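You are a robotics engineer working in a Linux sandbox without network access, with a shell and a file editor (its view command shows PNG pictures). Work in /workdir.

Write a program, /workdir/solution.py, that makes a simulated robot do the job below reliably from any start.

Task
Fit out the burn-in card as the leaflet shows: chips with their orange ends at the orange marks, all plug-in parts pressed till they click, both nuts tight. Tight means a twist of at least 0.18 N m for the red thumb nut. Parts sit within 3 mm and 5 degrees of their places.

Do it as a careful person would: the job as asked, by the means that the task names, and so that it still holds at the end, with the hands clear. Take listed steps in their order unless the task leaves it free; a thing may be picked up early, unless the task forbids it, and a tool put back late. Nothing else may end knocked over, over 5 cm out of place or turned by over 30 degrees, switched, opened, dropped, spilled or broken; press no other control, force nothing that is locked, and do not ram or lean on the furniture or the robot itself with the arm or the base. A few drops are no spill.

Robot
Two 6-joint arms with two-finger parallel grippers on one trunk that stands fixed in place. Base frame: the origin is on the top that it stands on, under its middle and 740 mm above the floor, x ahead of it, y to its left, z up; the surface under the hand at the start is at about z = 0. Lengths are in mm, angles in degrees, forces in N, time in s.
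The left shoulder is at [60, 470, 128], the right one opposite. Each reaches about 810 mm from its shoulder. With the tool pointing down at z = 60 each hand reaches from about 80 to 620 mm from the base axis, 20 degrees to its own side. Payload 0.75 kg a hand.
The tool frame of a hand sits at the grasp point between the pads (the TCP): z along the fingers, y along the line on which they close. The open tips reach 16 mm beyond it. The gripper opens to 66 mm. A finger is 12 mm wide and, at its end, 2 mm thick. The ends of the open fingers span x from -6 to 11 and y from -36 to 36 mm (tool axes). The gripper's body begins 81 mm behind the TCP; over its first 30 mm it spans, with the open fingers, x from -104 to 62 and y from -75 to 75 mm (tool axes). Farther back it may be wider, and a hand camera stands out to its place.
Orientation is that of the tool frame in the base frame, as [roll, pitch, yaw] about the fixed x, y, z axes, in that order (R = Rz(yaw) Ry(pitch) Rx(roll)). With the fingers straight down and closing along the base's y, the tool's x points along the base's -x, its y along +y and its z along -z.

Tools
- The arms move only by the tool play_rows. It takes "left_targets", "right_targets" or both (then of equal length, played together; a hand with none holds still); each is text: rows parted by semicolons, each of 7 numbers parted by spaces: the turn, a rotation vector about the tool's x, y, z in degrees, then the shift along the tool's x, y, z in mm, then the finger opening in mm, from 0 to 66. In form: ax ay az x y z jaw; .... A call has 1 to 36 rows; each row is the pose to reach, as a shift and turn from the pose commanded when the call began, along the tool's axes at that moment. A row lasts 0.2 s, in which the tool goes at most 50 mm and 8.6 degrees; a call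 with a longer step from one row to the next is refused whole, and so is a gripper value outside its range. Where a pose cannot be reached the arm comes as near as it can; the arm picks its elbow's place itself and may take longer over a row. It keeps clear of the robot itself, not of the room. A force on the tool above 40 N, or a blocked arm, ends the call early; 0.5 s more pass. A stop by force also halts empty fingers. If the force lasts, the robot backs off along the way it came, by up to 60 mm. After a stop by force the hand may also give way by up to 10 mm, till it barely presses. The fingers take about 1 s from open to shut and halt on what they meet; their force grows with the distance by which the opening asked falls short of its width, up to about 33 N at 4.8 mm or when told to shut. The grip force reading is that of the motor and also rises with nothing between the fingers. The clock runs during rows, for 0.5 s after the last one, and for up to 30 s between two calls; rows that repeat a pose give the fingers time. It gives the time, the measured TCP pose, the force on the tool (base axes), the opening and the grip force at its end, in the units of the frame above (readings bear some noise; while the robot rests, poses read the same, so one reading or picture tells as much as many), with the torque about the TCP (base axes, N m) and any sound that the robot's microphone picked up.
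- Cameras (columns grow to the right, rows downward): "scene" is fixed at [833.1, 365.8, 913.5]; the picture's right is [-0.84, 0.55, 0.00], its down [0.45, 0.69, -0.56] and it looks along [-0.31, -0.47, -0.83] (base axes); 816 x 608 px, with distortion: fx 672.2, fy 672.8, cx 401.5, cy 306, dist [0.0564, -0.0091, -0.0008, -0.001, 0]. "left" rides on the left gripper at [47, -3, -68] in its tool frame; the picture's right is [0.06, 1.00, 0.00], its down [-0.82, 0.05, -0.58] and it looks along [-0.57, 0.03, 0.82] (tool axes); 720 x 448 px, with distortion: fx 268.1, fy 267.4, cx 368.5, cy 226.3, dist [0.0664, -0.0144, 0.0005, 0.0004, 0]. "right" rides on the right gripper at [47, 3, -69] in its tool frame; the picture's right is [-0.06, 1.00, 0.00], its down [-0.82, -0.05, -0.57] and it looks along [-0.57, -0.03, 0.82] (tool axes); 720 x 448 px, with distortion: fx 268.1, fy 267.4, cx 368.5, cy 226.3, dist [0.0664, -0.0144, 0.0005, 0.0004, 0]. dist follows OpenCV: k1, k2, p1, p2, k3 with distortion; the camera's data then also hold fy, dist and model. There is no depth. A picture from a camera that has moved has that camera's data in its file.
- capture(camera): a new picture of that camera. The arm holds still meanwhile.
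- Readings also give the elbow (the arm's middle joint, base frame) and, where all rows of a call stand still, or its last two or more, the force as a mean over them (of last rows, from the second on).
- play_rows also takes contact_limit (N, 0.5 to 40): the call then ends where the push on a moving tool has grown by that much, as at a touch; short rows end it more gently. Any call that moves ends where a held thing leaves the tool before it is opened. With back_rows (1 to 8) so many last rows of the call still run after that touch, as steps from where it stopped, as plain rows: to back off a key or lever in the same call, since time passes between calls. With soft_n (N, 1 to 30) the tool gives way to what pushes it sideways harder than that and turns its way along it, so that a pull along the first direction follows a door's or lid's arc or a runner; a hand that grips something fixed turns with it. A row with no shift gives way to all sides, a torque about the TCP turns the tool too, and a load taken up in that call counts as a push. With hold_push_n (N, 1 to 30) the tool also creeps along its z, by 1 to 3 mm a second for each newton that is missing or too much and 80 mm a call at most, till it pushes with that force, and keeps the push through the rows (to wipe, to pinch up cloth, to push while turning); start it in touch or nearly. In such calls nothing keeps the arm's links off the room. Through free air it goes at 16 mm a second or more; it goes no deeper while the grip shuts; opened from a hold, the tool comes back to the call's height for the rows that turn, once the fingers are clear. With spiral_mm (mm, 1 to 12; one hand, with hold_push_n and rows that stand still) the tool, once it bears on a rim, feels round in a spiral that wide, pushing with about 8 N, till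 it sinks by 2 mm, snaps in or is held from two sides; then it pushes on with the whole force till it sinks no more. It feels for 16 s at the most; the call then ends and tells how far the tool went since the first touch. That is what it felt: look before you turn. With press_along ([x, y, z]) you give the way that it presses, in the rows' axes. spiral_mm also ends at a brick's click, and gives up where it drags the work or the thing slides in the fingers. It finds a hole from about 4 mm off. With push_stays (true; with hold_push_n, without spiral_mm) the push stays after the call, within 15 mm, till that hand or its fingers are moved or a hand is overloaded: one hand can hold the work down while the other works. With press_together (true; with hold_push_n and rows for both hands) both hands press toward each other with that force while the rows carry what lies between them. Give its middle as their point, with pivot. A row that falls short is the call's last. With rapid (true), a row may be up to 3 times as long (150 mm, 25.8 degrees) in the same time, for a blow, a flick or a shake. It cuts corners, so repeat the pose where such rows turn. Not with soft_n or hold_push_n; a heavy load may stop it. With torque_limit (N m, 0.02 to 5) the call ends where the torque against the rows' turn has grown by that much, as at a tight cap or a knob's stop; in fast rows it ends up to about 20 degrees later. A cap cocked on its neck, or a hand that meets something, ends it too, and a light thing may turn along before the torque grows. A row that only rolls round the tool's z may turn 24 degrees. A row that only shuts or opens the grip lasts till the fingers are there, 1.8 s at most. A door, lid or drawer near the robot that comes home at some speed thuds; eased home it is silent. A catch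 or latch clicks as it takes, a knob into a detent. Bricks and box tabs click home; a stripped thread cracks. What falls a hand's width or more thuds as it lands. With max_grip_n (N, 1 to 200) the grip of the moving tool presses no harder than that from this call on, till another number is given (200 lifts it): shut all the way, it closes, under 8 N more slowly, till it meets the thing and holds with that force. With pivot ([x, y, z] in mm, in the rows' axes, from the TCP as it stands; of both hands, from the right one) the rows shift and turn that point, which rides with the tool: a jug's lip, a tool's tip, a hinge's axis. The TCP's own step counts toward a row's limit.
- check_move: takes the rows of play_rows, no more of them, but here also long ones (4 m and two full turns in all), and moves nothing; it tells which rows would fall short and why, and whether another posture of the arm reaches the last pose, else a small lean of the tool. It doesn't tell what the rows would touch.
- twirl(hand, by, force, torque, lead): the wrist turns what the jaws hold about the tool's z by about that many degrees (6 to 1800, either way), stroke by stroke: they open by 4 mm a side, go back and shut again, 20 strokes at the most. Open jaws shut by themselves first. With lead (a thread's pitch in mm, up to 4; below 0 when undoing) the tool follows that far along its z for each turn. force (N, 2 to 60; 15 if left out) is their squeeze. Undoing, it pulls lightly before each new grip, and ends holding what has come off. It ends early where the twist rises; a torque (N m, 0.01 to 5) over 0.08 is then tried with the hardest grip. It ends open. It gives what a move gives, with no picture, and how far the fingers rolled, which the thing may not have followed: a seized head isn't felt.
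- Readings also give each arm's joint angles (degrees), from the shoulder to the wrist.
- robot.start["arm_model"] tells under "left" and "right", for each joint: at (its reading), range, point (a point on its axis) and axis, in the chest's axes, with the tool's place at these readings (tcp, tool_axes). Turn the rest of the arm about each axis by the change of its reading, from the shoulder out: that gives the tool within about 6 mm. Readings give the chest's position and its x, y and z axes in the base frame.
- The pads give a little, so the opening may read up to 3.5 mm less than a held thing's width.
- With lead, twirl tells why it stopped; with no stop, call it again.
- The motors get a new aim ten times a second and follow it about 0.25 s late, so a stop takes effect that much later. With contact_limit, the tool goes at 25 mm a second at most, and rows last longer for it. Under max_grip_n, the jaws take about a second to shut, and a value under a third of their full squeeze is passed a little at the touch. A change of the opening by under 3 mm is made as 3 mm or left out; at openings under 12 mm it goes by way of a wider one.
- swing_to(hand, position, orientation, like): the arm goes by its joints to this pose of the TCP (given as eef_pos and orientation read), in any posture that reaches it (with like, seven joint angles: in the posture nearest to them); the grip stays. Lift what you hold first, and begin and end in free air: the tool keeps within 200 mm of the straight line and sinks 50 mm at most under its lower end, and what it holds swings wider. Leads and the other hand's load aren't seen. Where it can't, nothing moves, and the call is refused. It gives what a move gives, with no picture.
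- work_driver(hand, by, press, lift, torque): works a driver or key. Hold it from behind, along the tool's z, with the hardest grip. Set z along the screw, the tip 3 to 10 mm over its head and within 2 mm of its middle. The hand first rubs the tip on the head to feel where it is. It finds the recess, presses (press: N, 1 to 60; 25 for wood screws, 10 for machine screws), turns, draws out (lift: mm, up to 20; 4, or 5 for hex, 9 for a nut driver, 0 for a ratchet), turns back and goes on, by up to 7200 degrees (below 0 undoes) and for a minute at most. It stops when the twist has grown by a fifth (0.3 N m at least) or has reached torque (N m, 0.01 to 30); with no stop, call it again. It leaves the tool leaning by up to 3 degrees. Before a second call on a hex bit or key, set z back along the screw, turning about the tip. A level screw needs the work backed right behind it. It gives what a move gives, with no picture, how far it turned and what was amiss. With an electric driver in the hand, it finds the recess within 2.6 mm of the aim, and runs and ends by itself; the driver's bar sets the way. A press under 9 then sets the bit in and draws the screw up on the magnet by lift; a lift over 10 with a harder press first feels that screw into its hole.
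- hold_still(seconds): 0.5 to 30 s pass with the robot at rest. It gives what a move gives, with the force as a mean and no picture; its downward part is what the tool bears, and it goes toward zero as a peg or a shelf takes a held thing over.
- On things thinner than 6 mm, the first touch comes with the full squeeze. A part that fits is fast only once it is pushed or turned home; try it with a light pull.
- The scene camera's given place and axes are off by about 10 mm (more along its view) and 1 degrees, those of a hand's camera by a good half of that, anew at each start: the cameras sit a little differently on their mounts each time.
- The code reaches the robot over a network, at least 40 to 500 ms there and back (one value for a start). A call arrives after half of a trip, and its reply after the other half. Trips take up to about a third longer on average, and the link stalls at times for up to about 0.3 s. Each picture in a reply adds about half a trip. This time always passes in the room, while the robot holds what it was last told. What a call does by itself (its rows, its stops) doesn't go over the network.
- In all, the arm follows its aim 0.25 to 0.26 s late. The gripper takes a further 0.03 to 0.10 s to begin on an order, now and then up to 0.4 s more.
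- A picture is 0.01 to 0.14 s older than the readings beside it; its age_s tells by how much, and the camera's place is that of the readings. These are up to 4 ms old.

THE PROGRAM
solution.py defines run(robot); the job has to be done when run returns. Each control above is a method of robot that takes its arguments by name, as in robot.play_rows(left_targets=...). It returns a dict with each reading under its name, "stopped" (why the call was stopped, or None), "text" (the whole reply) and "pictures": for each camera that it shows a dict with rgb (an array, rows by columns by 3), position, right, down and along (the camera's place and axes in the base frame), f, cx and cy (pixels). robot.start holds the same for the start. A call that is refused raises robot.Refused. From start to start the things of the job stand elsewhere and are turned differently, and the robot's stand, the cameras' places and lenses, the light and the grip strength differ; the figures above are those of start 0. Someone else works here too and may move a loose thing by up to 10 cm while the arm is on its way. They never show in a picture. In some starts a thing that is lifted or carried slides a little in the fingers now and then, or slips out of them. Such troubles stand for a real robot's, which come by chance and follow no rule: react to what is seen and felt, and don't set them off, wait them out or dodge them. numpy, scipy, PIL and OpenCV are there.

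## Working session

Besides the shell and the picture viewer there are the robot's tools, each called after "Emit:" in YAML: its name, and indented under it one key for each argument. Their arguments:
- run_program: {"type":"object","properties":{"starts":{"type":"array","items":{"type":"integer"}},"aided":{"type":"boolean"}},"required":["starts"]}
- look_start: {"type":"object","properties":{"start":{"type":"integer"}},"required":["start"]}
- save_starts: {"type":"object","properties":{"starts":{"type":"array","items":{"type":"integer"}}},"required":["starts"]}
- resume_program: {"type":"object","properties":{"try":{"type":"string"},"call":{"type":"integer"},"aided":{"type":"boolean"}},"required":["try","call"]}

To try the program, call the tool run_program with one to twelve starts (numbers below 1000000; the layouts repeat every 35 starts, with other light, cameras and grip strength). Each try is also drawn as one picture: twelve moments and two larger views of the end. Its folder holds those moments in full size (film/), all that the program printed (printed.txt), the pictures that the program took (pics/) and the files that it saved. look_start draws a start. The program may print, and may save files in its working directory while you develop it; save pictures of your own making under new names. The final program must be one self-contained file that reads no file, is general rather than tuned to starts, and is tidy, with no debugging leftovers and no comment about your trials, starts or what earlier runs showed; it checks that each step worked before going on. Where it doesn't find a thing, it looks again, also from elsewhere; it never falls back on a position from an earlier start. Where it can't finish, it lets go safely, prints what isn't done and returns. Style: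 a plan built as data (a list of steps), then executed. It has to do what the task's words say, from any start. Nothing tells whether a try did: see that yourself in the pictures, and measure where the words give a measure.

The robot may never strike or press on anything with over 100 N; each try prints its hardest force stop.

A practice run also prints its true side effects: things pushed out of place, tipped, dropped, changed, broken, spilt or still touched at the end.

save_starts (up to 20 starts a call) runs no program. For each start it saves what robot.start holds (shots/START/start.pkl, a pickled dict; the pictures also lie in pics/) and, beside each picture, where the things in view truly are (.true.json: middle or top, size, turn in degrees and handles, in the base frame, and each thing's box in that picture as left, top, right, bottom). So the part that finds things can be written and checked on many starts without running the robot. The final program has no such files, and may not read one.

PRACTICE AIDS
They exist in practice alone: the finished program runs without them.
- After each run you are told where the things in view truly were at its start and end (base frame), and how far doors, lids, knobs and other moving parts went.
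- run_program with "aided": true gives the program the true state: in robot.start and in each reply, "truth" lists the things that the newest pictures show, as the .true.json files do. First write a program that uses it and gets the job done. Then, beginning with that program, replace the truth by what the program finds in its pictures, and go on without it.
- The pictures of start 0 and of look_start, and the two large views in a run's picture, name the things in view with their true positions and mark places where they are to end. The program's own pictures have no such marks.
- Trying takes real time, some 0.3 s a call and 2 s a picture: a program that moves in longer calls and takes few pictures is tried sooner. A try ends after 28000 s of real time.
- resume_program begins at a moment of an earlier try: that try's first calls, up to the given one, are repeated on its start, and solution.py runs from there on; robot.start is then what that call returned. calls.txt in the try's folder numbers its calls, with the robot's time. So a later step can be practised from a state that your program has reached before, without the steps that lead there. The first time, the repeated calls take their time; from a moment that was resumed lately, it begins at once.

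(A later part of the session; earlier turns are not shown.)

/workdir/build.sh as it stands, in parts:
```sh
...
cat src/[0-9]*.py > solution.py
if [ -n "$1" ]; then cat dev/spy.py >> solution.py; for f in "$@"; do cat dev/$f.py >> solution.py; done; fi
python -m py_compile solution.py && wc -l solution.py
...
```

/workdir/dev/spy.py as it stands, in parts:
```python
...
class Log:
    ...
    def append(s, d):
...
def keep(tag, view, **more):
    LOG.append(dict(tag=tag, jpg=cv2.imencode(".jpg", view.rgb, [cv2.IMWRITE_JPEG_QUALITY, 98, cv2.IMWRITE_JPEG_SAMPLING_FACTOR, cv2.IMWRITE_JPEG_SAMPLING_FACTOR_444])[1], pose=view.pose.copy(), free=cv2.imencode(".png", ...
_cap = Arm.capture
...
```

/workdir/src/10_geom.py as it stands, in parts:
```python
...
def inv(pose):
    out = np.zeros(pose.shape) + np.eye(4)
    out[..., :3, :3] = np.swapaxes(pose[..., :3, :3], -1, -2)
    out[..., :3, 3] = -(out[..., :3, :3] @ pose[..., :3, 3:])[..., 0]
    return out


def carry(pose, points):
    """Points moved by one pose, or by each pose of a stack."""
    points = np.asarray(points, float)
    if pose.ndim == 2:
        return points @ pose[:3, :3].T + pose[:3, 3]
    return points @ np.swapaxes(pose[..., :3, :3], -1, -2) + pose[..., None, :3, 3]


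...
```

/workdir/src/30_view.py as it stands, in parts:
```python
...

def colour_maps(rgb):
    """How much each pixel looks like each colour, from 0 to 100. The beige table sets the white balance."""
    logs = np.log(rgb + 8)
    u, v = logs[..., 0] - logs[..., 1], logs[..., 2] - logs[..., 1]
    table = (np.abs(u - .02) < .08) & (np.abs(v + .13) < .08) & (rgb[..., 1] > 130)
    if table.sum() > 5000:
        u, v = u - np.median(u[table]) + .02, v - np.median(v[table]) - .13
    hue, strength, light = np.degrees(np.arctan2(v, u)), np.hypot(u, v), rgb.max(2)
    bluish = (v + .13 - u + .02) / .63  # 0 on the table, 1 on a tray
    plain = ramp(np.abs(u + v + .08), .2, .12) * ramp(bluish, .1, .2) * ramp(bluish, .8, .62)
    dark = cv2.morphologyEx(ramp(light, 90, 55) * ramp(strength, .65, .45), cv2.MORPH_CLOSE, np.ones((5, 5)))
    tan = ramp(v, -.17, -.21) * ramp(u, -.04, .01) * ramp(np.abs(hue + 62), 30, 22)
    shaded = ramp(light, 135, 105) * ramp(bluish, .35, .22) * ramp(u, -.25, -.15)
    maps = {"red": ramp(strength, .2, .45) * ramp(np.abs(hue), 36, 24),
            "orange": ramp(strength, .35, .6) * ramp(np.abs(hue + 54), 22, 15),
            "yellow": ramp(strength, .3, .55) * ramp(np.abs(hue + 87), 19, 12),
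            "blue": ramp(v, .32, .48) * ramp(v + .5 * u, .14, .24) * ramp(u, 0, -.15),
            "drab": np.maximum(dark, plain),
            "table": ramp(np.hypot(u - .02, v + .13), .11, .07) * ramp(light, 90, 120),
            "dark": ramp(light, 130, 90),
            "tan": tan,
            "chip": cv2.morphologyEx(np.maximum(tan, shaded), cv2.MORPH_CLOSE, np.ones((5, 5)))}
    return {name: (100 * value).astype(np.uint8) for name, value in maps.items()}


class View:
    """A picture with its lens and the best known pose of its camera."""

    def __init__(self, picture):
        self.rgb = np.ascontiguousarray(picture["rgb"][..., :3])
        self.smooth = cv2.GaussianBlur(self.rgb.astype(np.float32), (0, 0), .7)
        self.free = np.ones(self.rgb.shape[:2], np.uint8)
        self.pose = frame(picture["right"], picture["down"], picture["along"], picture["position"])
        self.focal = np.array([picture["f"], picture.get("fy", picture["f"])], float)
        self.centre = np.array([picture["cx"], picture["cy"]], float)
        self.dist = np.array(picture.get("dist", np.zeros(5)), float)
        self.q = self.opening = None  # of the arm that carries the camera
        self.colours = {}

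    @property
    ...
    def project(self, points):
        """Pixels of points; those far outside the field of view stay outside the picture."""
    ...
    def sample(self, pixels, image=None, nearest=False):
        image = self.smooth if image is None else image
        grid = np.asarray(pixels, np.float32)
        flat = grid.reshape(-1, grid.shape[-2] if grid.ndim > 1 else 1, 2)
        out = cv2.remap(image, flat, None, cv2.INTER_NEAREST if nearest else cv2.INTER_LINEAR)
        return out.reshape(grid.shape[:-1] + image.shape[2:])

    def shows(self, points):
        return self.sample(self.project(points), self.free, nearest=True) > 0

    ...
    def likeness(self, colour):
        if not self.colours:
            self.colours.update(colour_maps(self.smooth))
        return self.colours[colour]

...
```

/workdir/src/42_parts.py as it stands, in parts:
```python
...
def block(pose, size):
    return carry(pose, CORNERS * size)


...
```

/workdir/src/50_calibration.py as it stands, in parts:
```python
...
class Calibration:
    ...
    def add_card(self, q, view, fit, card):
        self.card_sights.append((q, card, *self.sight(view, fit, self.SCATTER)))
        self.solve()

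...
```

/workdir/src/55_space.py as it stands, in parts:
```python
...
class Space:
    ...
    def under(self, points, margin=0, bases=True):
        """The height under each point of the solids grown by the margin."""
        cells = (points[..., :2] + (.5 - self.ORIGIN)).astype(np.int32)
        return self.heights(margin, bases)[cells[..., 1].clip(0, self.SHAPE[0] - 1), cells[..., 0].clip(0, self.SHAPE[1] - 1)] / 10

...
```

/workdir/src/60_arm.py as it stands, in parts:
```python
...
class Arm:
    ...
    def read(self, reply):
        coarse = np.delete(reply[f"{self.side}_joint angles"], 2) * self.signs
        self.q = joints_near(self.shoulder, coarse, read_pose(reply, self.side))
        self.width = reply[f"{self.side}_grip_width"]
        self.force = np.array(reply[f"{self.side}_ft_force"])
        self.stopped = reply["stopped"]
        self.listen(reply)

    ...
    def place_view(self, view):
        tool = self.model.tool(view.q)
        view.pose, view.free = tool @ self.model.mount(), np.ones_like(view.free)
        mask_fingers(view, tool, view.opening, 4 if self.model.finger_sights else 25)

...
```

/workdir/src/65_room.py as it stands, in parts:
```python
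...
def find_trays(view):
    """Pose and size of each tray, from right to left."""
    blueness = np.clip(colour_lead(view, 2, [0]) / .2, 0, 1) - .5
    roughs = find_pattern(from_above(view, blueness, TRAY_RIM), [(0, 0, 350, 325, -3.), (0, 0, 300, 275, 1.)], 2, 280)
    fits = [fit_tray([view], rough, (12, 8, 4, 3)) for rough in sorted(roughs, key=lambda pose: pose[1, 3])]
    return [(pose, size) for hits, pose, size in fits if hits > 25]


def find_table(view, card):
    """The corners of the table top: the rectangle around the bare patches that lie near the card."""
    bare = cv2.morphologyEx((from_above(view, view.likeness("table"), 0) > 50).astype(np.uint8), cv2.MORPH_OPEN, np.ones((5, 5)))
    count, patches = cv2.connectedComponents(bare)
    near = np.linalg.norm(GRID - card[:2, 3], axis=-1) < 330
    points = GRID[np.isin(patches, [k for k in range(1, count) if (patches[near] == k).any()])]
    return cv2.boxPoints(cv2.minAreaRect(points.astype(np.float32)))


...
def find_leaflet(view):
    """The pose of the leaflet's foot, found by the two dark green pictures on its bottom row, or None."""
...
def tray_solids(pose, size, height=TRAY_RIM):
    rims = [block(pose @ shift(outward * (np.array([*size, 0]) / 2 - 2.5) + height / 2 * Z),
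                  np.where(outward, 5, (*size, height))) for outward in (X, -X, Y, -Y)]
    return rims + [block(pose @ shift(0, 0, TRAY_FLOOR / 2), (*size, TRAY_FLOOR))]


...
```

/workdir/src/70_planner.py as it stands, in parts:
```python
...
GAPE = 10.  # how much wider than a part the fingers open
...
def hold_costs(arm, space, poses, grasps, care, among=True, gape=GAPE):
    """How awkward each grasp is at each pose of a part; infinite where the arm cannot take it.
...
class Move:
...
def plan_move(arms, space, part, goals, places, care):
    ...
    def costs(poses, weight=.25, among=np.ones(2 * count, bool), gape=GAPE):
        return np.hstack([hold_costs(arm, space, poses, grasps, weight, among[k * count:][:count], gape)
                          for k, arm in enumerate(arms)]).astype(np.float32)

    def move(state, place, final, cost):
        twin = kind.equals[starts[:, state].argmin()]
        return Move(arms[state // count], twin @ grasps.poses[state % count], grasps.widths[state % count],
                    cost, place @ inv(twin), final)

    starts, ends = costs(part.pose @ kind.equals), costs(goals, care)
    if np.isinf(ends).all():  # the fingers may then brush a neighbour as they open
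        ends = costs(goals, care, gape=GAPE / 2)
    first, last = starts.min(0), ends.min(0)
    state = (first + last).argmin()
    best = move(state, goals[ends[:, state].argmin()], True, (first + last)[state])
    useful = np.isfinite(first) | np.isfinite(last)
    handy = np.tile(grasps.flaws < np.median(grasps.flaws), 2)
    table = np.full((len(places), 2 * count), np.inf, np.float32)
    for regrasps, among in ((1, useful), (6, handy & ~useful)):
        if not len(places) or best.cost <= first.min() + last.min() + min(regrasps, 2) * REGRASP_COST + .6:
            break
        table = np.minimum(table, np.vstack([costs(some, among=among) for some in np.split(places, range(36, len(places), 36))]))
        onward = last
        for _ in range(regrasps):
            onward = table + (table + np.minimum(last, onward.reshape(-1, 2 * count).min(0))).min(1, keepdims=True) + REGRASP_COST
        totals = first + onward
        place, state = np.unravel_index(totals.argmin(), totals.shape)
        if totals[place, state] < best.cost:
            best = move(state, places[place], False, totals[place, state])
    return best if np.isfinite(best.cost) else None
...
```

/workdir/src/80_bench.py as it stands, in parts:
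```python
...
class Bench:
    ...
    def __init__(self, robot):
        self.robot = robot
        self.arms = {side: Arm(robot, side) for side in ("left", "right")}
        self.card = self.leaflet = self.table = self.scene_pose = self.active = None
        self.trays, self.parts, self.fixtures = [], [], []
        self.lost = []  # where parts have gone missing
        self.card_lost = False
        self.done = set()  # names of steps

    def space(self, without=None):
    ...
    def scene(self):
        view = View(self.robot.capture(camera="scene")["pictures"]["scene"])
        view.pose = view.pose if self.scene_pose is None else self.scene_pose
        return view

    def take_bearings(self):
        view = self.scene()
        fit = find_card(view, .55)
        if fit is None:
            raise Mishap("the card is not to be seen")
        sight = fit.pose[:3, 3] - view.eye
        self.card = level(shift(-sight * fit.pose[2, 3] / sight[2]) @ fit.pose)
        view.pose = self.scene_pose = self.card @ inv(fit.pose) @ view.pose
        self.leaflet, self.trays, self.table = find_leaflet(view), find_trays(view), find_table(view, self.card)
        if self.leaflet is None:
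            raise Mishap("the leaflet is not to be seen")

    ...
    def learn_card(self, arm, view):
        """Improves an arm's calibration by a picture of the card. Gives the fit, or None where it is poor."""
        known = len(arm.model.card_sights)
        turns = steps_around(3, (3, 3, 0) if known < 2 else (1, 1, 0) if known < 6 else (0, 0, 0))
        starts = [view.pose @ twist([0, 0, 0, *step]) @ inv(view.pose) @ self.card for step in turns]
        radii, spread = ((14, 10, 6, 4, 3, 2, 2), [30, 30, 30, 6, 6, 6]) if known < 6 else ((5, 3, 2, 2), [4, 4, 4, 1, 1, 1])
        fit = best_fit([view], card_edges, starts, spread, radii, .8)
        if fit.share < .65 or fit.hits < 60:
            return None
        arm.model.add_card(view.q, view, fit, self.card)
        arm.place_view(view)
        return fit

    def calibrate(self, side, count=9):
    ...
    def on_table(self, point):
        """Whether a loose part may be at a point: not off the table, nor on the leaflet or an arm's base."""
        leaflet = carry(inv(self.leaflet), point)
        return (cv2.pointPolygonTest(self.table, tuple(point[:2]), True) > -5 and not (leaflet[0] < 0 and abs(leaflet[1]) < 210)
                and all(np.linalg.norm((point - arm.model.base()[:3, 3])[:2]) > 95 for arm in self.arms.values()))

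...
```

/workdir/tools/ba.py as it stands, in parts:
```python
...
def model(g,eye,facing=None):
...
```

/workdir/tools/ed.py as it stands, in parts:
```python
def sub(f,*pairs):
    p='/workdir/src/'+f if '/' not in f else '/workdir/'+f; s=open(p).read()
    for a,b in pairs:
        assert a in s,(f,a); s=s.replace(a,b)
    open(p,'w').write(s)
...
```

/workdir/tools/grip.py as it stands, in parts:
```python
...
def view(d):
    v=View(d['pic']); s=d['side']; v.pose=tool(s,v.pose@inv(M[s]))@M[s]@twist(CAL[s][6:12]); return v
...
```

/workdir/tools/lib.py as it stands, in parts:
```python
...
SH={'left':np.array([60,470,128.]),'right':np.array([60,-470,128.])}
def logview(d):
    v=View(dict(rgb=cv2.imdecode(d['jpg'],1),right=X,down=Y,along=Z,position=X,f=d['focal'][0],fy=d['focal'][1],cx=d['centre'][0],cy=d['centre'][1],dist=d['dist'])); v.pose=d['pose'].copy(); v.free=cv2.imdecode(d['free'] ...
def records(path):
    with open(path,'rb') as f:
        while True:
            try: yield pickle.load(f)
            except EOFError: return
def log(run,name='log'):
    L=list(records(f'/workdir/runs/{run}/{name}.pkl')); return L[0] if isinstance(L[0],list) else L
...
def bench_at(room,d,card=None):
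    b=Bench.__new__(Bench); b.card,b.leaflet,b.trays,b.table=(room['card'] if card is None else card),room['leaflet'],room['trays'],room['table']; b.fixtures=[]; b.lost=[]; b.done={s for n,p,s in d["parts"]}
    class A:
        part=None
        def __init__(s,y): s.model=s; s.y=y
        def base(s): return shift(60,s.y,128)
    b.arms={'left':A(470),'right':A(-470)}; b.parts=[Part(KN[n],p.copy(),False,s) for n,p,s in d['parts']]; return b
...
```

```bash
cd /workdir/tools; cat > rooms.py <<'EOF'
from lib import *
def rooms():
    seen=set()
    for r in sorted(glob.glob('/workdir/runs/0[23]*'),reverse=True):
        s=int(r.split('start')[1])
        if s in seen or not os.path.exists(r+'/log.pkl'): continue
        room=sc=None
        for d in records(r+'/log.pkl'):
            if isinstance(d,list): break
            if d['tag']=='scene' and sc is None: sc=d
            if d['tag']=='room': room=d; break
        if room and sc and room.get('scene') is not None and room.get('table') is not None:
            seen.add(s); yield s,r,room,sc
if __name__=='__main__':
    for s,r,room,sc in rooms():
        t=room['table'].reshape(-1,2); e=t[1]-t[0]
        print(s,s%35,'ang %.0f'%((np.degrees(np.arctan2(e[1],e[0]))+45)%90-45),t.min(0).round(),t.max(0).round(),len(room['trays']),end=' | ' if s%2 else '\n')
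EOF
python rooms.py; sed -n 1,200p ../src/82_looking.py
```

```text
170 30 ang 0 [  50. -712.] [710. 496.] 2
161 21 ang 0 [  50. -648.] [710. 452.] 2 | 154 14 ang -0 [  45. -609.] [736. 613.] 2
151 11 ang 1 [  35. -658.] [694. 573.] 2 | 150 10 ang 0 [  50. -524.] [650. 676.] 2
142 2 ang 0 [  50. -560.] [650. 656.] 2
141 1 ang 0 [  50. -608.] [686. 568.] 2 | 139 34 ang 0 [  50. -672.] [694. 544.] 2 | 138 33 ang 0 [  50. -636.] [710. 484.] 2
136 31 ang -32 [-207. -577.] [831. 324.] 2
132 27 ang -1 [  42. -654.] [728. 574.] 2
129 24 ang 0 [  50. -640.] [690. 576.] 2 | 135 30 ang 0 [  50. -696.] [694. 516.] 2 | 134 29 ang 0 [  50. -672.] [698. 536.] 2
133 28 ang 0 [  50. -584.] [718. 632.] 2 | 130 25 ang 0 [  50. -572.] [634. 644.] 2
126 21 ang 0 [  50. -664.] [714. 556.] 2
125 20 ang 0 [  50. -696.] [714. 524.] 2 | 123 18 ang -0 [  45. -610.] [726. 613.] 2 | 121 16 ang 0 [  50. -608.] [702. 612.] 2 | 120 15 ang 0 [  50. -724.] [678. 488.] 2
113 8 ang 0 [  50. -532.] [670. 572.] 2 | 111 6 ang 0 [  50. -640.] [702. 584.] 2 | 107 2 ang 0 [  50. -580.] [622. 636.] 2 | 96 26 ang -34 [  50. -692.] [706. 528.] 2
93 23 ang 18 [  50. -588.] [698. 636.] 2 | 92 22 ang 2 [  50. -632.] [686. 516.] 2
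87 17 ang 0 [  50. -536.] [646. 652.] 2 | 83 13 ang 18 [  50. -576.] [718. 656.] 2 | 79 9 ang 27 [  50. -640.] [702. 572.] 2 | 76 6 ang -18 [  50. -644.] [694. 528.] 2
74 4 ang -45 [  50. -592.] [714. 564.] 2
73 3 ang 1 [  50. -692.] [674. 524.] 2 | 110 5 ang 5 [  50. -680.] [734. 544.] 2
102 32 ang 14 [  50. -604.] [694. 592.] 2
100 30 ang 1 [  50. -724.] [714. 496.] 2
54 19 ang 0 [  50. -512.] [626. 704.] 2
47 12 ang 14 [  50. -556.] [658. 672.] 2 | 45 10 ang -37 [  50. -556.] [666. 640.] 2 | 42 7 ang 8 [  50. -652.] [698. 564.] 2
35 0 ang 5 [  50. -696.] [714. 404.] 2 | 62 27 ang 18 [  50. -624.] [694. 592.] 2
58 23 ang 27 [  50. -596.] [730. 624.] 2
38 3 ang 11 [  50. -696.] [702. 516.] 2
34 34 ang 1 [  50. -712.] [718. 444.] 2
31 31 ang 39 [  50. -708.] [682. 416.] 2 | 30 30 ang 1 [  50. -708.] [686. 508.] 2
49 14 ang 18 [  50. -572.] [734. 644.] 2 | 48 13 ang -45 [  50. -576.] [702. 640.] 2
28 28 ang -45 [  50. -600.] [726. 604.] 2
27 27 ang 1 [  50. -652.] [734. 568.] 2 | 25 25 ang 0 [  50. -540.] [650. 680.] 2 | 23 23 ang 1 [  50. -568.] [682. 648.] 2 | 8 8 ang 2 [  50. -552.] [658. 536.] 2
21 21 ang 0 [  50. -636.] [690. 576.] 2 | 20 20 ang 18 [  50. -700.] [710. 512.] 2
14 14 ang -45 [  50. -588.] [714. 632.] 2
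6 6 ang 2 [  50. -648.] [706. 572.] 2
4 4 ang 1 [  50. -624.] [686. 592.] 2
7 7 ang 1 [  50. -648.] [694. 568.] 2 | 3 3 ang -45 [  50. -688.] [698. 488.] 2 | 2 2 ang -45 [  50. -532.] [682. 680.] 2
1 1 ang 43 [  50. -624.] [682. 576.] 2 | 0 0 ang -45 [  50. -692.] [694. 484.] 2


# ---------------------------------------------------------------- looking for parts

PLAUSIBLE, CONVINCING = .5, .62  # merits
LABEL_CONTRAST = .04
SHARP = .7  # pixels a millimetre that it takes to tell a plain face from a labelled one


def look_at(bench, target, distance, rate):
    """Takes a picture of a point, along the line of sight that `rate` likes best among the free ones."""
    space, options = bench.space(), []
    for arm, farther in itertools.product(bench.arms.values(), (0, 50, 120)):
        q, sights = arm.viewpoints(target, distance + farther, (0, 15, 30, 45, 55), space, 16)
        if len(q):
            hidden = space.above(target - sights[:, None] * np.arange(35, distance, 8)[:, None], 0) < 0
            scores = rate(sights) - hidden - arm.aversion(q) - np.abs(q - arm.q).max(1) / 700 - farther / 200 - .2 * (arm is not bench.active)
            options.append((scores.max(), arm, q[scores.argmax()]))
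    if not options:
        raise Mishap("no hand can bring its camera there")
    _, arm, q = max(options, key=lambda option: option[0])
    bench.use(arm.side).travel(q, space, OPEN)
    return arm.capture()


def look_anew(bench, target, distance, views, faces=np.zeros((0, 3))):
    """Adds a picture of a point from another side, which shows as many faces with these normals as it can."""
    def rate(sights):
        stale = sum(ramp(sights @ unit(target - old.eye), .6, 1) for old in views)
        return ramp(-sights @ faces.T, .25, .65).sum(1) - (1 if views else 4) * np.abs(sights[:, 2] + .83) - stale

    views.append(look_at(bench, target, distance, rate))


def refit(bench, part, views):
    """Fits a part to pictures: from where it is thought to be, and from scratch unless that is beyond doubt. Gives the merit."""
    kind, space = part.kind, bench.space(part)
    views = [bench.unobstructed(view, part) for view in views]
    pose = fit_part(views, kind, part.pose, [4, 4, 2, 3, 3, 6], (8, 5, 3, 2)).pose
    pose = fit_part(views, kind, slide_bar(views, pose, 60) if kind is BAR else pose, [3, 3, 2, 3, 3, 4]).pose
    score = merit(views, kind, pose) - doubt(kind, pose, space)
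    if kind is not BAR and not (part.oriented and score > CONVINCING):
        rival, elsewhere = locate(views, kind, part.pose[:3, 3], space, bench.seats(kind))
        if rival > score + .02:
            score, pose, part.oriented = rival, elsewhere, False
    if pose is not None and (np.linalg.norm(bench.seats(kind)[:, :3, 3] - pose[:3, 3], axis=1) < 30).any():
        score += .1  # sockets hide some of the part, and blend with the rest
    LOG.append(dict(tag="refit", kind=kind.name, was=part.pose, pose=pose, score=float(score), count=len(views), tilt=0. if pose is None else float(np.degrees(np.arccos(min(1, upward(pose)[2]))))))
    part.pose = pose if score > PLAUSIBLE else part.pose
    return score


def confirm(bench, part, views):
    """Measures a part from close by, adding to the pictures till they leave no doubt. Tells whether it is there."""
    if part.kind is BAR:
        for _ in range(2):
            ends = carry(part.pose, [-100 * X, 100 * X])
            views[:] = [look_at(bench, end, 170, lambda sights: -4 * sights[:, 2]) for end in ends]
            score = refit(bench, part, views)
            if np.linalg.norm(ends.mean(0) - part.pose[:3, 3]) < 25:
                break
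        return score > PLAUSIBLE
    for count, enough in enumerate((CONVINCING, CONVINCING, PLAUSIBLE)):
        look_anew(bench, part.pose[:3, 3], 135, views)
        if count or part.oriented:
            score = refit(bench, part, views)
            if score > enough and (count or part.oriented and upward(part.pose)[2] > LEVEL):
                return True
            if count and score < PLAUSIBLE / 2:
                break
    return False


def orient(bench, part, views):
    """Looks at a part from more sides till it is clear which face is its top. Tells whether it has become clear."""
    kind, tops = part.kind, part.kind.tops()
    while not part.oriented and (kind.label or kind.marks):
        bare = [bench.unobstructed(view, part) for view in views]
        poses = [fit_edges([view], kind.edges, part.pose, (1.5, 1.5, 1, .5, .5, 1), (3, 2), least=4.).pose for view in bare]
        sharpness, contrast = np.array([max(label_contrast(view, kind, pose @ top) for view, pose in zip(bare, poses))
                                        for top in tops]).T
        LOG.append(dict(tag="label", kind=kind.name, sharpness=sharpness.copy(), contrast=contrast.copy()))
        unseen, normals = sharpness < SHARP, (part.pose @ tops)[:, :3, 2]
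        sideways = unseen & (normals[:, 2] > -.7)
        part.oriented = (contrast * ~unseen).max() > LABEL_CONTRAST
        if part.oriented or not sideways.any() or len(views) > 3 + unseen.sum():
            top = tops[np.argmax(contrast * ~unseen if part.oriented else unseen)]
            part.pose = fit_part(bare, kind, part.pose @ top, [2, 2, 2, 2, 2, 2]).pose
            return part.oriented or unseen.sum() == 1 or (unseen.any() and not sideways.any())
        look_anew(bench, part.pose[:3, 3], 135, views, normals[sideways])
    part.oriented = part.oriented or kind is BAR or part.pose[2, 2] > LEVEL
    return True


def inspect(bench, part):
    """Makes sure of where a part lies and, as far as it can, of how. Tells whether its top is known."""
    views = []
    if not confirm(bench, part, views):
        bench.forget(part)
        raise Mishap(f"the {part.kind.name} is not where it was")
    check_neighbours(bench, views[-1], part)
    known = orient(bench, part, views)
    part.pose = bench.at_rest(part.kind, part.pose)
    return known


def candidates(bench, views, kinds):
    """Parts of some kinds, all of one colour, that the pictures may show; each with its merit."""
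    space, tried = bench.space(), []
    for seat in bench.seats(BAR)[:BAR in kinds]:  # there it would blend with the heat sinks
        if (score := merit(showing(views, seat[:3, 3], 3), BAR, seat)) > .8 * PLAUSIBLE:
            yield score, Part(BAR, seat)
    for view in views:
        for point in seeds(bench.unexplained(view), kinds[0].colour, bench.floor):
            ray = unit(point - view.eye)
            if not bench.on_table(point) or any(np.linalg.norm(np.cross(old - point, ray)) < reach for old, reach in tried):
                continue
            tried.append((point, 7))
            for kind in kinds:
                clear = [bench.unobstructed(one, Part(kind, shift(point))) for one in views]
                score, pose = locate_bar(clear, point) if kind is BAR else locate(clear, kind, point, space, bench.seats(kind))
                LOG.append(dict(tag="cand", kind=kind.name, point=point, score=score, pose=pose))
                if score > .8 * PLAUSIBLE:
                    tried += [(spot, 20 if score > CONVINCING else 8) for spot in Part(kind, pose).core()]
                    yield score - .1 * (len(showing(views, point, 2)) == 1), Part(kind, pose)


def recognise(bench, views):
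    """Adds the missing parts that the pictures show, the most convincing and largest first. Doubtful ones get a closer look."""
    groups = [[kind for kind in bench.missing() if kind is BAR]]
    groups += [[kind for kind in bench.missing() if kind.colour == colour and kind is not BAR]
               for colour in dict.fromkeys(kind.colour for kind in KINDS)]
    found = [candidate for kinds in groups if kinds for candidate in candidates(bench, views, kinds)]
    refuted = []
    for score, part in sorted(found, key=lambda item: -item[0] - .06 * np.log(item[1].kind.size.prod())):
        rivals = bench.parts + [other for other in refuted if other.kind is part.kind]
        if part.kind in bench.missing() and len(refuted) < 8 and not any(part.overlaps(other) for other in rivals):
            bench.parts.append(part)
            if (score < CONVINCING or part.kind is BAR) and not confirm(bench, part, []):
                refuted.append(bench.parts.pop())
            LOG.append(dict(tag="note", what="found", kind=part.kind.name, at=part.pose[:3, 3], score=100 * float(score), kept=part in bench.parts))


def survey(bench):
    """Looks over each tray quarter by quarter, and measures it. Gives the pictures."""
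    views = []
    for k, (tray, _) in enumerate(bench.trays):
        for x, y in ((-70, -70), (80, -70), (80, 70), (-70, 70)):
            towards = unit(-tray[:3, :2] @ (x, y) / 250 - Z)
            views.append(look_at(bench, carry(tray, (x, y, 10)), 250, lambda sights: 3 * sights @ towards))
        hits, pose, size = fit_tray(views[-4:], tray, (30, 20, 12, 8, 4))
        if hits > 100:
            bench.trays[k] = pose, size
    return views


def blobs(bench, view):
    """Points at which a picture shows the colour of a missing part, likeliest first."""
    view = bench.unexplained(view)
    found = [[point for point in seeds(view, colour, bench.floor) if bench.on_table(point)]
             for colour in dict.fromkeys(kind.colour for kind in bench.missing())]
    return [point for rank in itertools.zip_longest(*found) for point in rank if point is not None]


def hiding_places(bench):
    """Where to look for missing parts: where one was lost, where the scene camera sees its colour, and all around the card."""
    yield from bench.lost
    bench.use(None)
    yield from blobs(bench, bench.scene())[:8]
    yield from filter(bench.on_table, bench.card[:3, 3] + steps_around(140, (1, 3, 0)))


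def search(bench):
    """Looks about till no part is missing."""
    looked, places = [], hiding_places(bench)
    while bench.missing() and (target := next(places, None)) is not None:
        target = target * (1, 1, 0) + (bench.floor(target) + 15) * Z
        if all(np.linalg.norm(target - old) > 50 for old in looked):
            looked.append(target)
            views = [look_at(bench, target, 230, lambda sights: -2 * sights[:, 2])]
            while len(views) < 3 and blobs(bench, views[0]):
                look_anew(bench, target, 230, views)
            recognise(bench, views)
    bench.lost = []


def measure(bench, part, view, spread=(1.5, 1.5, 1, .5, .5, 2)):
    """The pose of a known part by one picture, or None where it is not there."""
    view = bench.unobstructed(view, part)
    fits = [fit_part([view], part.kind, part.pose, spread, (8, 5, 3, 2)),
            fit_edges([view], part.kind.edges, part.pose, spread, (4, 3, 2, 2), least=4.)]
    fit = max(fits, key=lambda fit: fit.hits)
    colours = agreement(view, part.kind, fit.pose)
    LOG.append(dict(tag="measure", kind=part.kind.name, was=part.pose, pose=fit.pose, hits=[(f.hits, f.seen) for f in fits], agree=colours or 0))
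    if fit.seen < 10:
        return part.pose
    coloured = colours is None or colours > .42 * part.kind.clarity
    return fit.pose if fit.share > (.45 if coloured else .68) else None
```

```bash
cd /workdir/tools; cat > a_.py <<'EOF'
from lib import *
for run in ('032_start136','031_start123','032_start161','031_start107'):
    res={}
    k=0
    for d in records(f'/workdir/runs/{run}/log.pkl'):
        if d['tag']=='room': room=d
        if d['tag']=='view':
            k+=1
            if k<20 or k%4: continue
            v=logview(d); g=np.array([(x,y,0) for x in range(200,620,15) for y in range(-520,480,15)],float)
            b=bench_at(room,d); sp=b.space(); ok=(sp.under(g,15)<15.5)&v.shows(g)&(carry(inv(room['leaflet']),g)[:,0]>20)
            if ok.sum()<30: continue
            c=v.sample(v.project(g[ok])); l=np.log(c+8); h=l[:,::2]-l[:,1:2]; keep=(c[:,1]>110)&(h[:,1]-h[:,0]<.15)
            if keep.sum()<20: continue
            la=np.log(v.smooth+8); blue=np.mean(la[...,2]-la[...,0])
            res.setdefault(d['side'],[]).append((*np.median(h[keep],0),blue,np.median(c[keep,1])/100))
    for s,a in res.items():
        a=np.array(a)*100; print(run,s,len(a),np.percentile(a,(5,50,95),axis=0).T.round().tolist(),np.corrcoef(a[:,1]-a[:,0],a[:,2])[0,1].round(2))
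EOF
python a_.py; grep -n "def capture" -A22 ../src/60_arm.py; grep -n "def __init__" -A22 ../src/60_arm.py; grep -n "learn_card" ../src/*.py
```

```text
032_start136 right 77 [[-2.0, 1.0, 2.0], [-14.0, -13.0, -11.0], [4.0, 14.0, 26.0], [174.0, 199.0, 220.0]] 0.08
032_start136 left 8 [[-0.0, 0.0, 1.0], [-11.0, -11.0, -10.0], [8.0, 12.0, 19.0], [182.0, 193.0, 208.0]] 0.23
031_start123 left 25 [[8.0, 14.0, 14.0], [-18.0, -17.0, -15.0], [-19.0, -9.0, 6.0], [166.0, 212.0, 223.0]] 0.23
031_start123 right 24 [[1.0, 1.0, 2.0], [-6.0, -4.0, -3.0], [10.0, 16.0, 26.0], [183.0, 201.0, 220.0]] -0.09
032_start161 right 30 [[-1.0, 2.0, 5.0], [-11.0, -9.0, 1.0], [-3.0, 7.0, 18.0], [207.0, 241.0, 254.0]] 0.16
032_start161 left 21 [[-1.0, 3.0, 3.0], [-15.0, -13.0, -10.0], [1.0, 5.0, 21.0], [184.0, 225.0, 252.0]] 0.57
031_start107 right 28 [[-8.0, -6.0, -6.0], [-8.0, -7.0, -4.0], [13.0, 25.0, 46.0], [177.0, 200.0, 213.0]] -0.01
031_start107 left 32 [[2.0, 2.0, 2.0], [-10.0, -9.0, -9.0], [6.0, 13.0, 31.0], [194.0, 208.0, 219.0]] -0.34
267:    def capture(self):
268-        """A picture from the hand's camera, at the pose that the calibration gives it."""
269-        reply = self.robot.capture(camera=self.side)
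270-        self.listen(reply)
271-        view = View(reply["pictures"][self.side])
272-        view.q, view.opening = self.q, self.width
273-        self.place_view(view)
274-        return view
275-
276-    def place_view(self, view):
277-        tool = self.model.tool(view.q)
278-        view.pose, view.free = tool @ self.model.mount(), np.ones_like(view.free)
279-        mask_fingers(view, tool, view.opening, 4 if self.model.finger_sights else 25)
280-
281-    def viewpoints(self, target, distance, slants, space, margin):
282-        """Joint angles from which the camera sees the target past the fingers, and its lines of sight."""
283-        slant, azimuth, roll = (v.ravel() for v in np.meshgrid(slants, np.arange(0, 360, 20), np.arange(0, 360, 30)))
284-        sights = shift(target) @ turn(2, azimuth) @ turn(1, 180 - slant) @ turn(2, roll)
285-        q = self.model.joints(sights @ shift(0, 0, -distance) @ inv(SIGHT))
286-        good = within_limits(q, 3) & (q[:, 2] > 30) & (np.abs(q[:, 3]) < 80) & (q[:, 4] > 20) & (base_gap(q) > 22)
287-        q, sights = q[good], sights[good]
288-        good = space.clearance(self.model.frames(q), self.hand_points(OPEN), margin) > 0
289-        return q[good], sights[good, :3, 2]
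27:    def __init__(self, robot, side):
28-        self.robot, self.side = robot, side
29-        self.signs = np.array([-1, 1, 1, -1, 1, -1] if side == "left" else [1] * 6)
30-        self.parked = np.array([25. if side == "left" else -25., -20, 95, 0, 100, 0])
31-        self.shoulder = np.add(robot.start["chest position"], robot.start["arm_model"][side]["point"][1])
32-        mount = inv(read_pose(robot.start, side)) @ View(robot.start["pictures"][side]).pose
33-        self.model = Calibration(self.shoulder, mount)
34-        self.lags, self.jaw, self.clicked = self.LAGS.copy(), OPEN, False
35-        self.part = self.held_width = None
36-        self.shunned = []  # postures in which the step at hand has gone wrong
37-        self.grasped = self.hold = None  # the part's pose in the tool's frame: as it was taken, and as it was last seen
38-        self.read(robot.start)
39-        self.aim, self.aim_known = self.slack(), False
40-
41-    @property
42-    def tool(self):
43-        return self.model.tool(self.q)
44-
45-    def read(self, reply):
46-        coarse = np.delete(reply[f"{self.side}_joint angles"], 2) * self.signs
47-        self.q = joints_near(self.shoulder, coarse, read_pose(reply, self.side))
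48-        self.width = reply[f"{self.side}_grip_width"]
49-        self.force = np.array(reply[f"{self.side}_ft_force"])
../src/80_bench.py:140:    def learn_card(self, arm, view):
../src/80_bench.py:170:            self.learn_card(arm, view)
```

```bash
cd /workdir; cp -r src src_bak032; cd tools; cat > e_.py <<'EOF'
from ed import *
sub('30_view.py',
('''def colour_maps(rgb):
    """How much each pixel looks like each colour, from 0 to 100. The beige table sets the white balance."""
    logs = np.log(rgb + 8)
    u, v = logs[..., 0] - logs[..., 1], logs[..., 2] - logs[..., 1]
    table = (np.abs(u - .02) < .08) & (np.abs(v + .13) < .08) & (rgb[..., 1] > 130)
    if table.sum() > 5000:
        u, v = u - np.median(u[table]) + .02, v - np.median(v[table]) - .13
''','''def hues(rgb):
    """The logarithms of red and of blue over green."""
    logs = np.log(rgb + 8)
    return logs[..., ::2] - logs[..., 1:2]


def colour_maps(rgb, cast):
    """How much each pixel looks like each colour, from 0 to 100, to a camera whose hues are off by `cast`."""
    u, v = np.moveaxis(hues(rgb) - np.float32(cast), -1, 0)
'''),
('''    def __init__(self, picture):
''','''    def __init__(self, picture, cast=(0, 0)):
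'''),
('''        self.colours = {}
''','''        self.cast, self.colours = cast, {}
'''),
('colour_maps(self.smooth))','colour_maps(self.smooth, self.cast))'))
sub('65_room.py',
('''def find_table(view, card):
    """The corners of the table top: the rectangle around the bare patches that lie near the card."""
''','''def colour_casts(view, card):
    """How far a camera's hues are off, at each point that it shows of the beige table beside the card."""
    beside = carry(card, [(x, y, 0) for x in (-135, -120, 120, 135) for y in range(-130, 131, 10)])
    colours = view.sample(view.project(beside))
    casts = hues(colours) - (.02, -.13)
    return casts[view.shows(beside) & (colours[:, 1] > 110) & (np.abs(casts).max(1) < .2)]


def find_table(view, card, trays):
    """The least and the greatest x and y of the table top: those of the trays, and of the bare patches near the card."""
'''),
('''    return cv2.boxPoints(cv2.minAreaRect(points.astype(np.float32)))
''','''    points = np.vstack([points, card[:2, 3], *(tray_solids(*tray)[-1][:, :2] for tray in trays)])
    return points.min(0), points.max(0)
'''))
sub('60_arm.py',
('''        self.part = self.held_width = None
''','''        self.casts = np.zeros((1, 2))  # samples of the camera's colour cast
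        self.part = self.held_width = None
'''),
('View(reply["pictures"][self.side])','View(reply["pictures"][self.side], np.median(self.casts, 0))'))
sub('80_bench.py',
('''        self.trays, self.parts, self.fixtures = [], [], []
''','''        self.scene_cast = np.zeros(2)
        self.trays, self.parts, self.fixtures = [], [], []
'''),
('''["pictures"]["scene"])''','''["pictures"]["scene"], self.scene_cast)'''),
('''        self.leaflet, self.trays, self.table = find_leaflet(view), find_trays(view), find_table(view, self.card)
''','''        view.cast = self.scene_cast = np.median([self.scene_cast, *colour_casts(view, self.card)], 0)
        self.leaflet, self.trays = find_leaflet(view), find_trays(view)
        self.table = find_table(view, self.card, self.trays)
'''),
('''        arm.model.add_card(view.q, view, fit, self.card)
        arm.place_view(view)
''','''        arm.model.add_card(view.q, view, fit, self.card)
        arm.place_view(view)
        arm.casts = np.vstack([arm.casts, colour_casts(view, self.card)])
'''),
('''        leaflet = carry(inv(self.leaflet), point)
        return (cv2.pointPolygonTest(self.table, tuple(point[:2]), True) > -5 and not (leaflet[0] < 0 and abs(leaflet[1]) < 210)
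''','''        leaflet, (low, high) = carry(inv(self.leaflet), point), self.table
        return (np.all((point[:2] > low - 5) & (point[:2] < high + 5)) and not (leaflet[0] < 0 and abs(leaflet[1]) < 210)
'''))
sub('70_planner.py',
('''        return np.hstack([hold_costs(arm, space, poses, grasps, weight, among[k * count:][:count], gape)
                          for k, arm in enumerate(arms)]).astype(np.float32)
''','''        return np.block([[hold_costs(arm, space, some, grasps, weight, among[k * count:][:count], gape).astype(np.float32)
                          for k, arm in enumerate(arms)] for some in np.split(poses, range(24, len(poses), 24))])
'''),
('''    starts, ends = costs(part.pose @ kind.equals), costs(goals, care)
    if np.isinf(ends).all():  # the fingers may then brush a neighbour as they open
        ends = costs(goals, care, gape=GAPE / 2)
    first, last = starts.min(0), ends.min(0)
''','''    starts = costs(part.pose @ kind.equals)
    first = starts.min(0)
    if np.isinf(first).all() or not len(goals):
        return None
    wanted = np.isfinite(first) | (len(places) > 0)
    ends = costs(goals, care, wanted)
    if np.isinf(ends).all():  # the fingers may then brush a neighbour as they open
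        ends = costs(goals, care, wanted, GAPE / 2)
    last = ends.min(0)
'''),
('''np.vstack([costs(some, among=among) for some in np.split(places, range(36, len(places), 36))]))''','''costs(places, among=among))'''))
EOF
python e_.py; cd ..; python - <<'EOF'
import re
s=open('dev/spy.py').read(); s=s.replace("dist=view.dist, **more","dist=view.dist, cast=view.cast, **more"); open('dev/spy.py','w').write(s)
s=open('tools/lib.py').read()
s=s.replace("v.free=cv2.imdecode(d['free'],0); return v","v.free=cv2.imdecode(d['free'],0); v.cast=d['cast'] if 'cast' in d else old_cast(v); return v")
s=s.replace("def logview(d):","def old_cast(v):\n    h=hues(v.smooth[::3,::3])-(.02,-.13); t=(np.abs(h)<.08).all(2)&(v.smooth[::3,::3,1]>130)\n    return np.median(h[t],0) if t.sum()>550 else np.zeros(2)\ndef logview(d):")
s+='''
_restore2=restore
def box(t): return (t[0],t[1]) if len(t)==2 else (t.reshape(-1,2).min(0),t.reshape(-1,2).max(0))
def restore(run,n):
    b=_restore2(run,n); b.table=box(b.table); return b
'''
s=s.replace("room['trays'],room['table'];","room['trays'],box(room['table']);")
open('tools/lib.py','w').write(s)
EOF
cd tools; cat > a_.py <<'EOF'
from rooms import *
for s,r,room,sc in rooms():
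    v=logview(sc); v.pose=room['scene']; c=colour_casts(v,room['card']); v.cast=np.median(c,0)
    t=find_table(v,room['card'],room['trays']); o=box(room['table'])
    print(s,len(c),(100*v.cast).round(),t[0].round(),t[1].round(),(np.ravel(t)-np.ravel(o)).round())
EOF
python a_.py | awk '{printf "%s%s",$0,(NR%2?" | ":"\n")}' | sed 's/\. / /g; s/\.\]/]/g; s/  */ /g'
```

```text
170 108 [-2 4] [ 50 -712] [710 496] [0 0 0 0] | 161 108 [-1 4] [ 50 -648] [710 452] [0 0 0 0]
154 108 [ 7 -6] [ 50 -608] [734 612] [ 5 1 -2 -1] | 151 108 [-1 4] [ 50 -652] [690 568] [15 6 -4 -5]
150 108 [ 3 -5] [ 50 -524] [650 676] [0 0 0 0] | 142 108 [5 1] [ 50 -560] [650 656] [0 0 0 0]
141 108 [1 3] [ 50 -608] [686 568] [0 0 0 0] | 139 108 [-2 5] [ 50 -672] [694 544] [-0 -0 0 0]
138 108 [2 5] [ 50 -636] [710 484] [0 0 0 0] | 136 108 [ 9 -4] [ 50 -704] [710 512] [ 257 -127 -121 188]
132 108 [-4 2] [ 50 -652] [726 572] [ 8 2 -2 -2] | 129 108 [-1 -1] [ 50 -640] [690 576] [-0 -0 0 0]
135 108 [-5 0] [ 50 -696] [694 516] [0 0 0 0] | 134 108 [-1 4] [ 50 -672] [698 536] [0 0 0 0]
133 108 [ 8 -5] [ 50 -584] [718 632] [-0 -0 0 0] | 130 108 [1 1] [ 50 -572] [634 644] [0 0 0 0]
126 108 [-1 7] [ 50 -664] [714 556] [0 0 0 0] | 125 108 [-2 7] [ 50 -696] [714 524] [-0 -0 0 0]
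123 108 [3 4] [ 50 -608] [726 612] [ 5 2 -0 -1] | 121 108 [ 3 -3] [ 50 -608] [702 612] [ 0 -0 0 0]
120 108 [ 2 -1] [ 50 -724] [678 488] [-0 -0 0 0] | 113 108 [1 3] [ 50 -532] [670 572] [0 0 0 0]
111 108 [-4 6] [ 50 -640] [702 584] [0 0 0 0] | 107 108 [-4 4] [ 50 -580] [622 636] [-0 -0 0 0]
96 108 [-2 5] [ 50 -692] [706 528] [0 0 0 0] | 93 107 [2 0] [ 50 -588] [698 636] [0 0 0 0]
92 108 [-2 0] [ 50 -636] [690 516] [ 0 -4 4 0] | 87 108 [ 2 -2] [ 50 -536] [646 652] [0 0 0 0]
83 108 [ 0 -2] [ 50 -576] [718 656] [0 0 0 0] | 79 108 [ 2 -1] [ 50 -640] [702 572] [0 0 0 0]
76 108 [ 3 -1] [ 50 -644] [698 528] [0 0 4 0] | 74 108 [ 1 -3] [ 50 -592] [714 564] [0 0 0 0]
73 108 [ 0 -4] [ 50 -692] [674 524] [0 0 0 0] | 110 108 [ 1 -3] [ 50 -680] [734 544] [0 0 0 0]
102 108 [-0 7] [ 50 -604] [694 592] [0 0 0 0] | 100 108 [-2 4] [ 50 -724] [714 496] [0 0 0 0]
54 108 [-3 6] [ 50 -512] [626 704] [0 0 0 0] | 47 108 [3 0] [ 50 -552] [658 672] [0 4 0 0]
45 108 [ 6 -5] [ 50 -556] [666 640] [0 0 0 0] | 42 108 [-3 3] [ 50 -652] [698 564] [0 0 0 0]
35 83 [2 1] [ 50 -696] [714 404] [0 0 0 0] | 62 108 [ 3 -3] [ 50 -624] [694 592] [0 0 0 0]
58 108 [-5 5] [ 50 -596] [730 624] [0 0 0 0] | 38 108 [ 2 -1] [ 50 -696] [702 516] [0 0 0 0]
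34 108 [3 3] [ 50 -712] [718 444] [0 0 0 0] | 31 108 [-4 4] [ 50 -708] [682 416] [0 0 0 0]
30 108 [-3 -2] [ 50 -708] [686 504] [ 0 0 0 -4] | 49 108 [ 2 -3] [ 50 -572] [734 644] [0 0 0 0]
48 108 [ 3 -4] [ 50 -576] [702 640] [0 0 0 0] | 28 107 [-0 -1] [ 50 -600] [726 604] [0 0 0 0]
27 108 [ 1 -0] [ 50 -652] [734 568] [0 0 0 0] | 25 108 [-0 5] [ 50 -540] [650 680] [0 0 0 0]
23 108 [ 2 -3] [ 50 -568] [682 648] [0 0 0 0] | 8 108 [-3 2] [ 50 -552] [658 536] [0 0 0 0]
21 108 [2 2] [ 50 -636] [690 576] [0 0 0 0] | 20 108 [ 3 -0] [ 50 -700] [710 512] [0 0 0 0]
14 108 [-0 4] [ 50 -588] [714 632] [0 0 0 0] | 6 102 [ 8 -3] [ 50 -648] [706 572] [0 0 0 0]
4 108 [4 1] [ 50 -624] [686 592] [0 0 0 0] | 7 107 [ 1 -4] [ 50 -648] [694 568] [0 0 0 0]
3 108 [-2 2] [ 50 -688] [698 488] [0 0 0 0] | 2 108 [ 4 -4] [ 50 -532] [682 680] [0 0 0 0]
1 108 [-1 0] [ 50 -624] [682 576] [0 0 0 0] | 0 108 [1 2] [ 50 -692] [694 484] [0 0 0 0]
```

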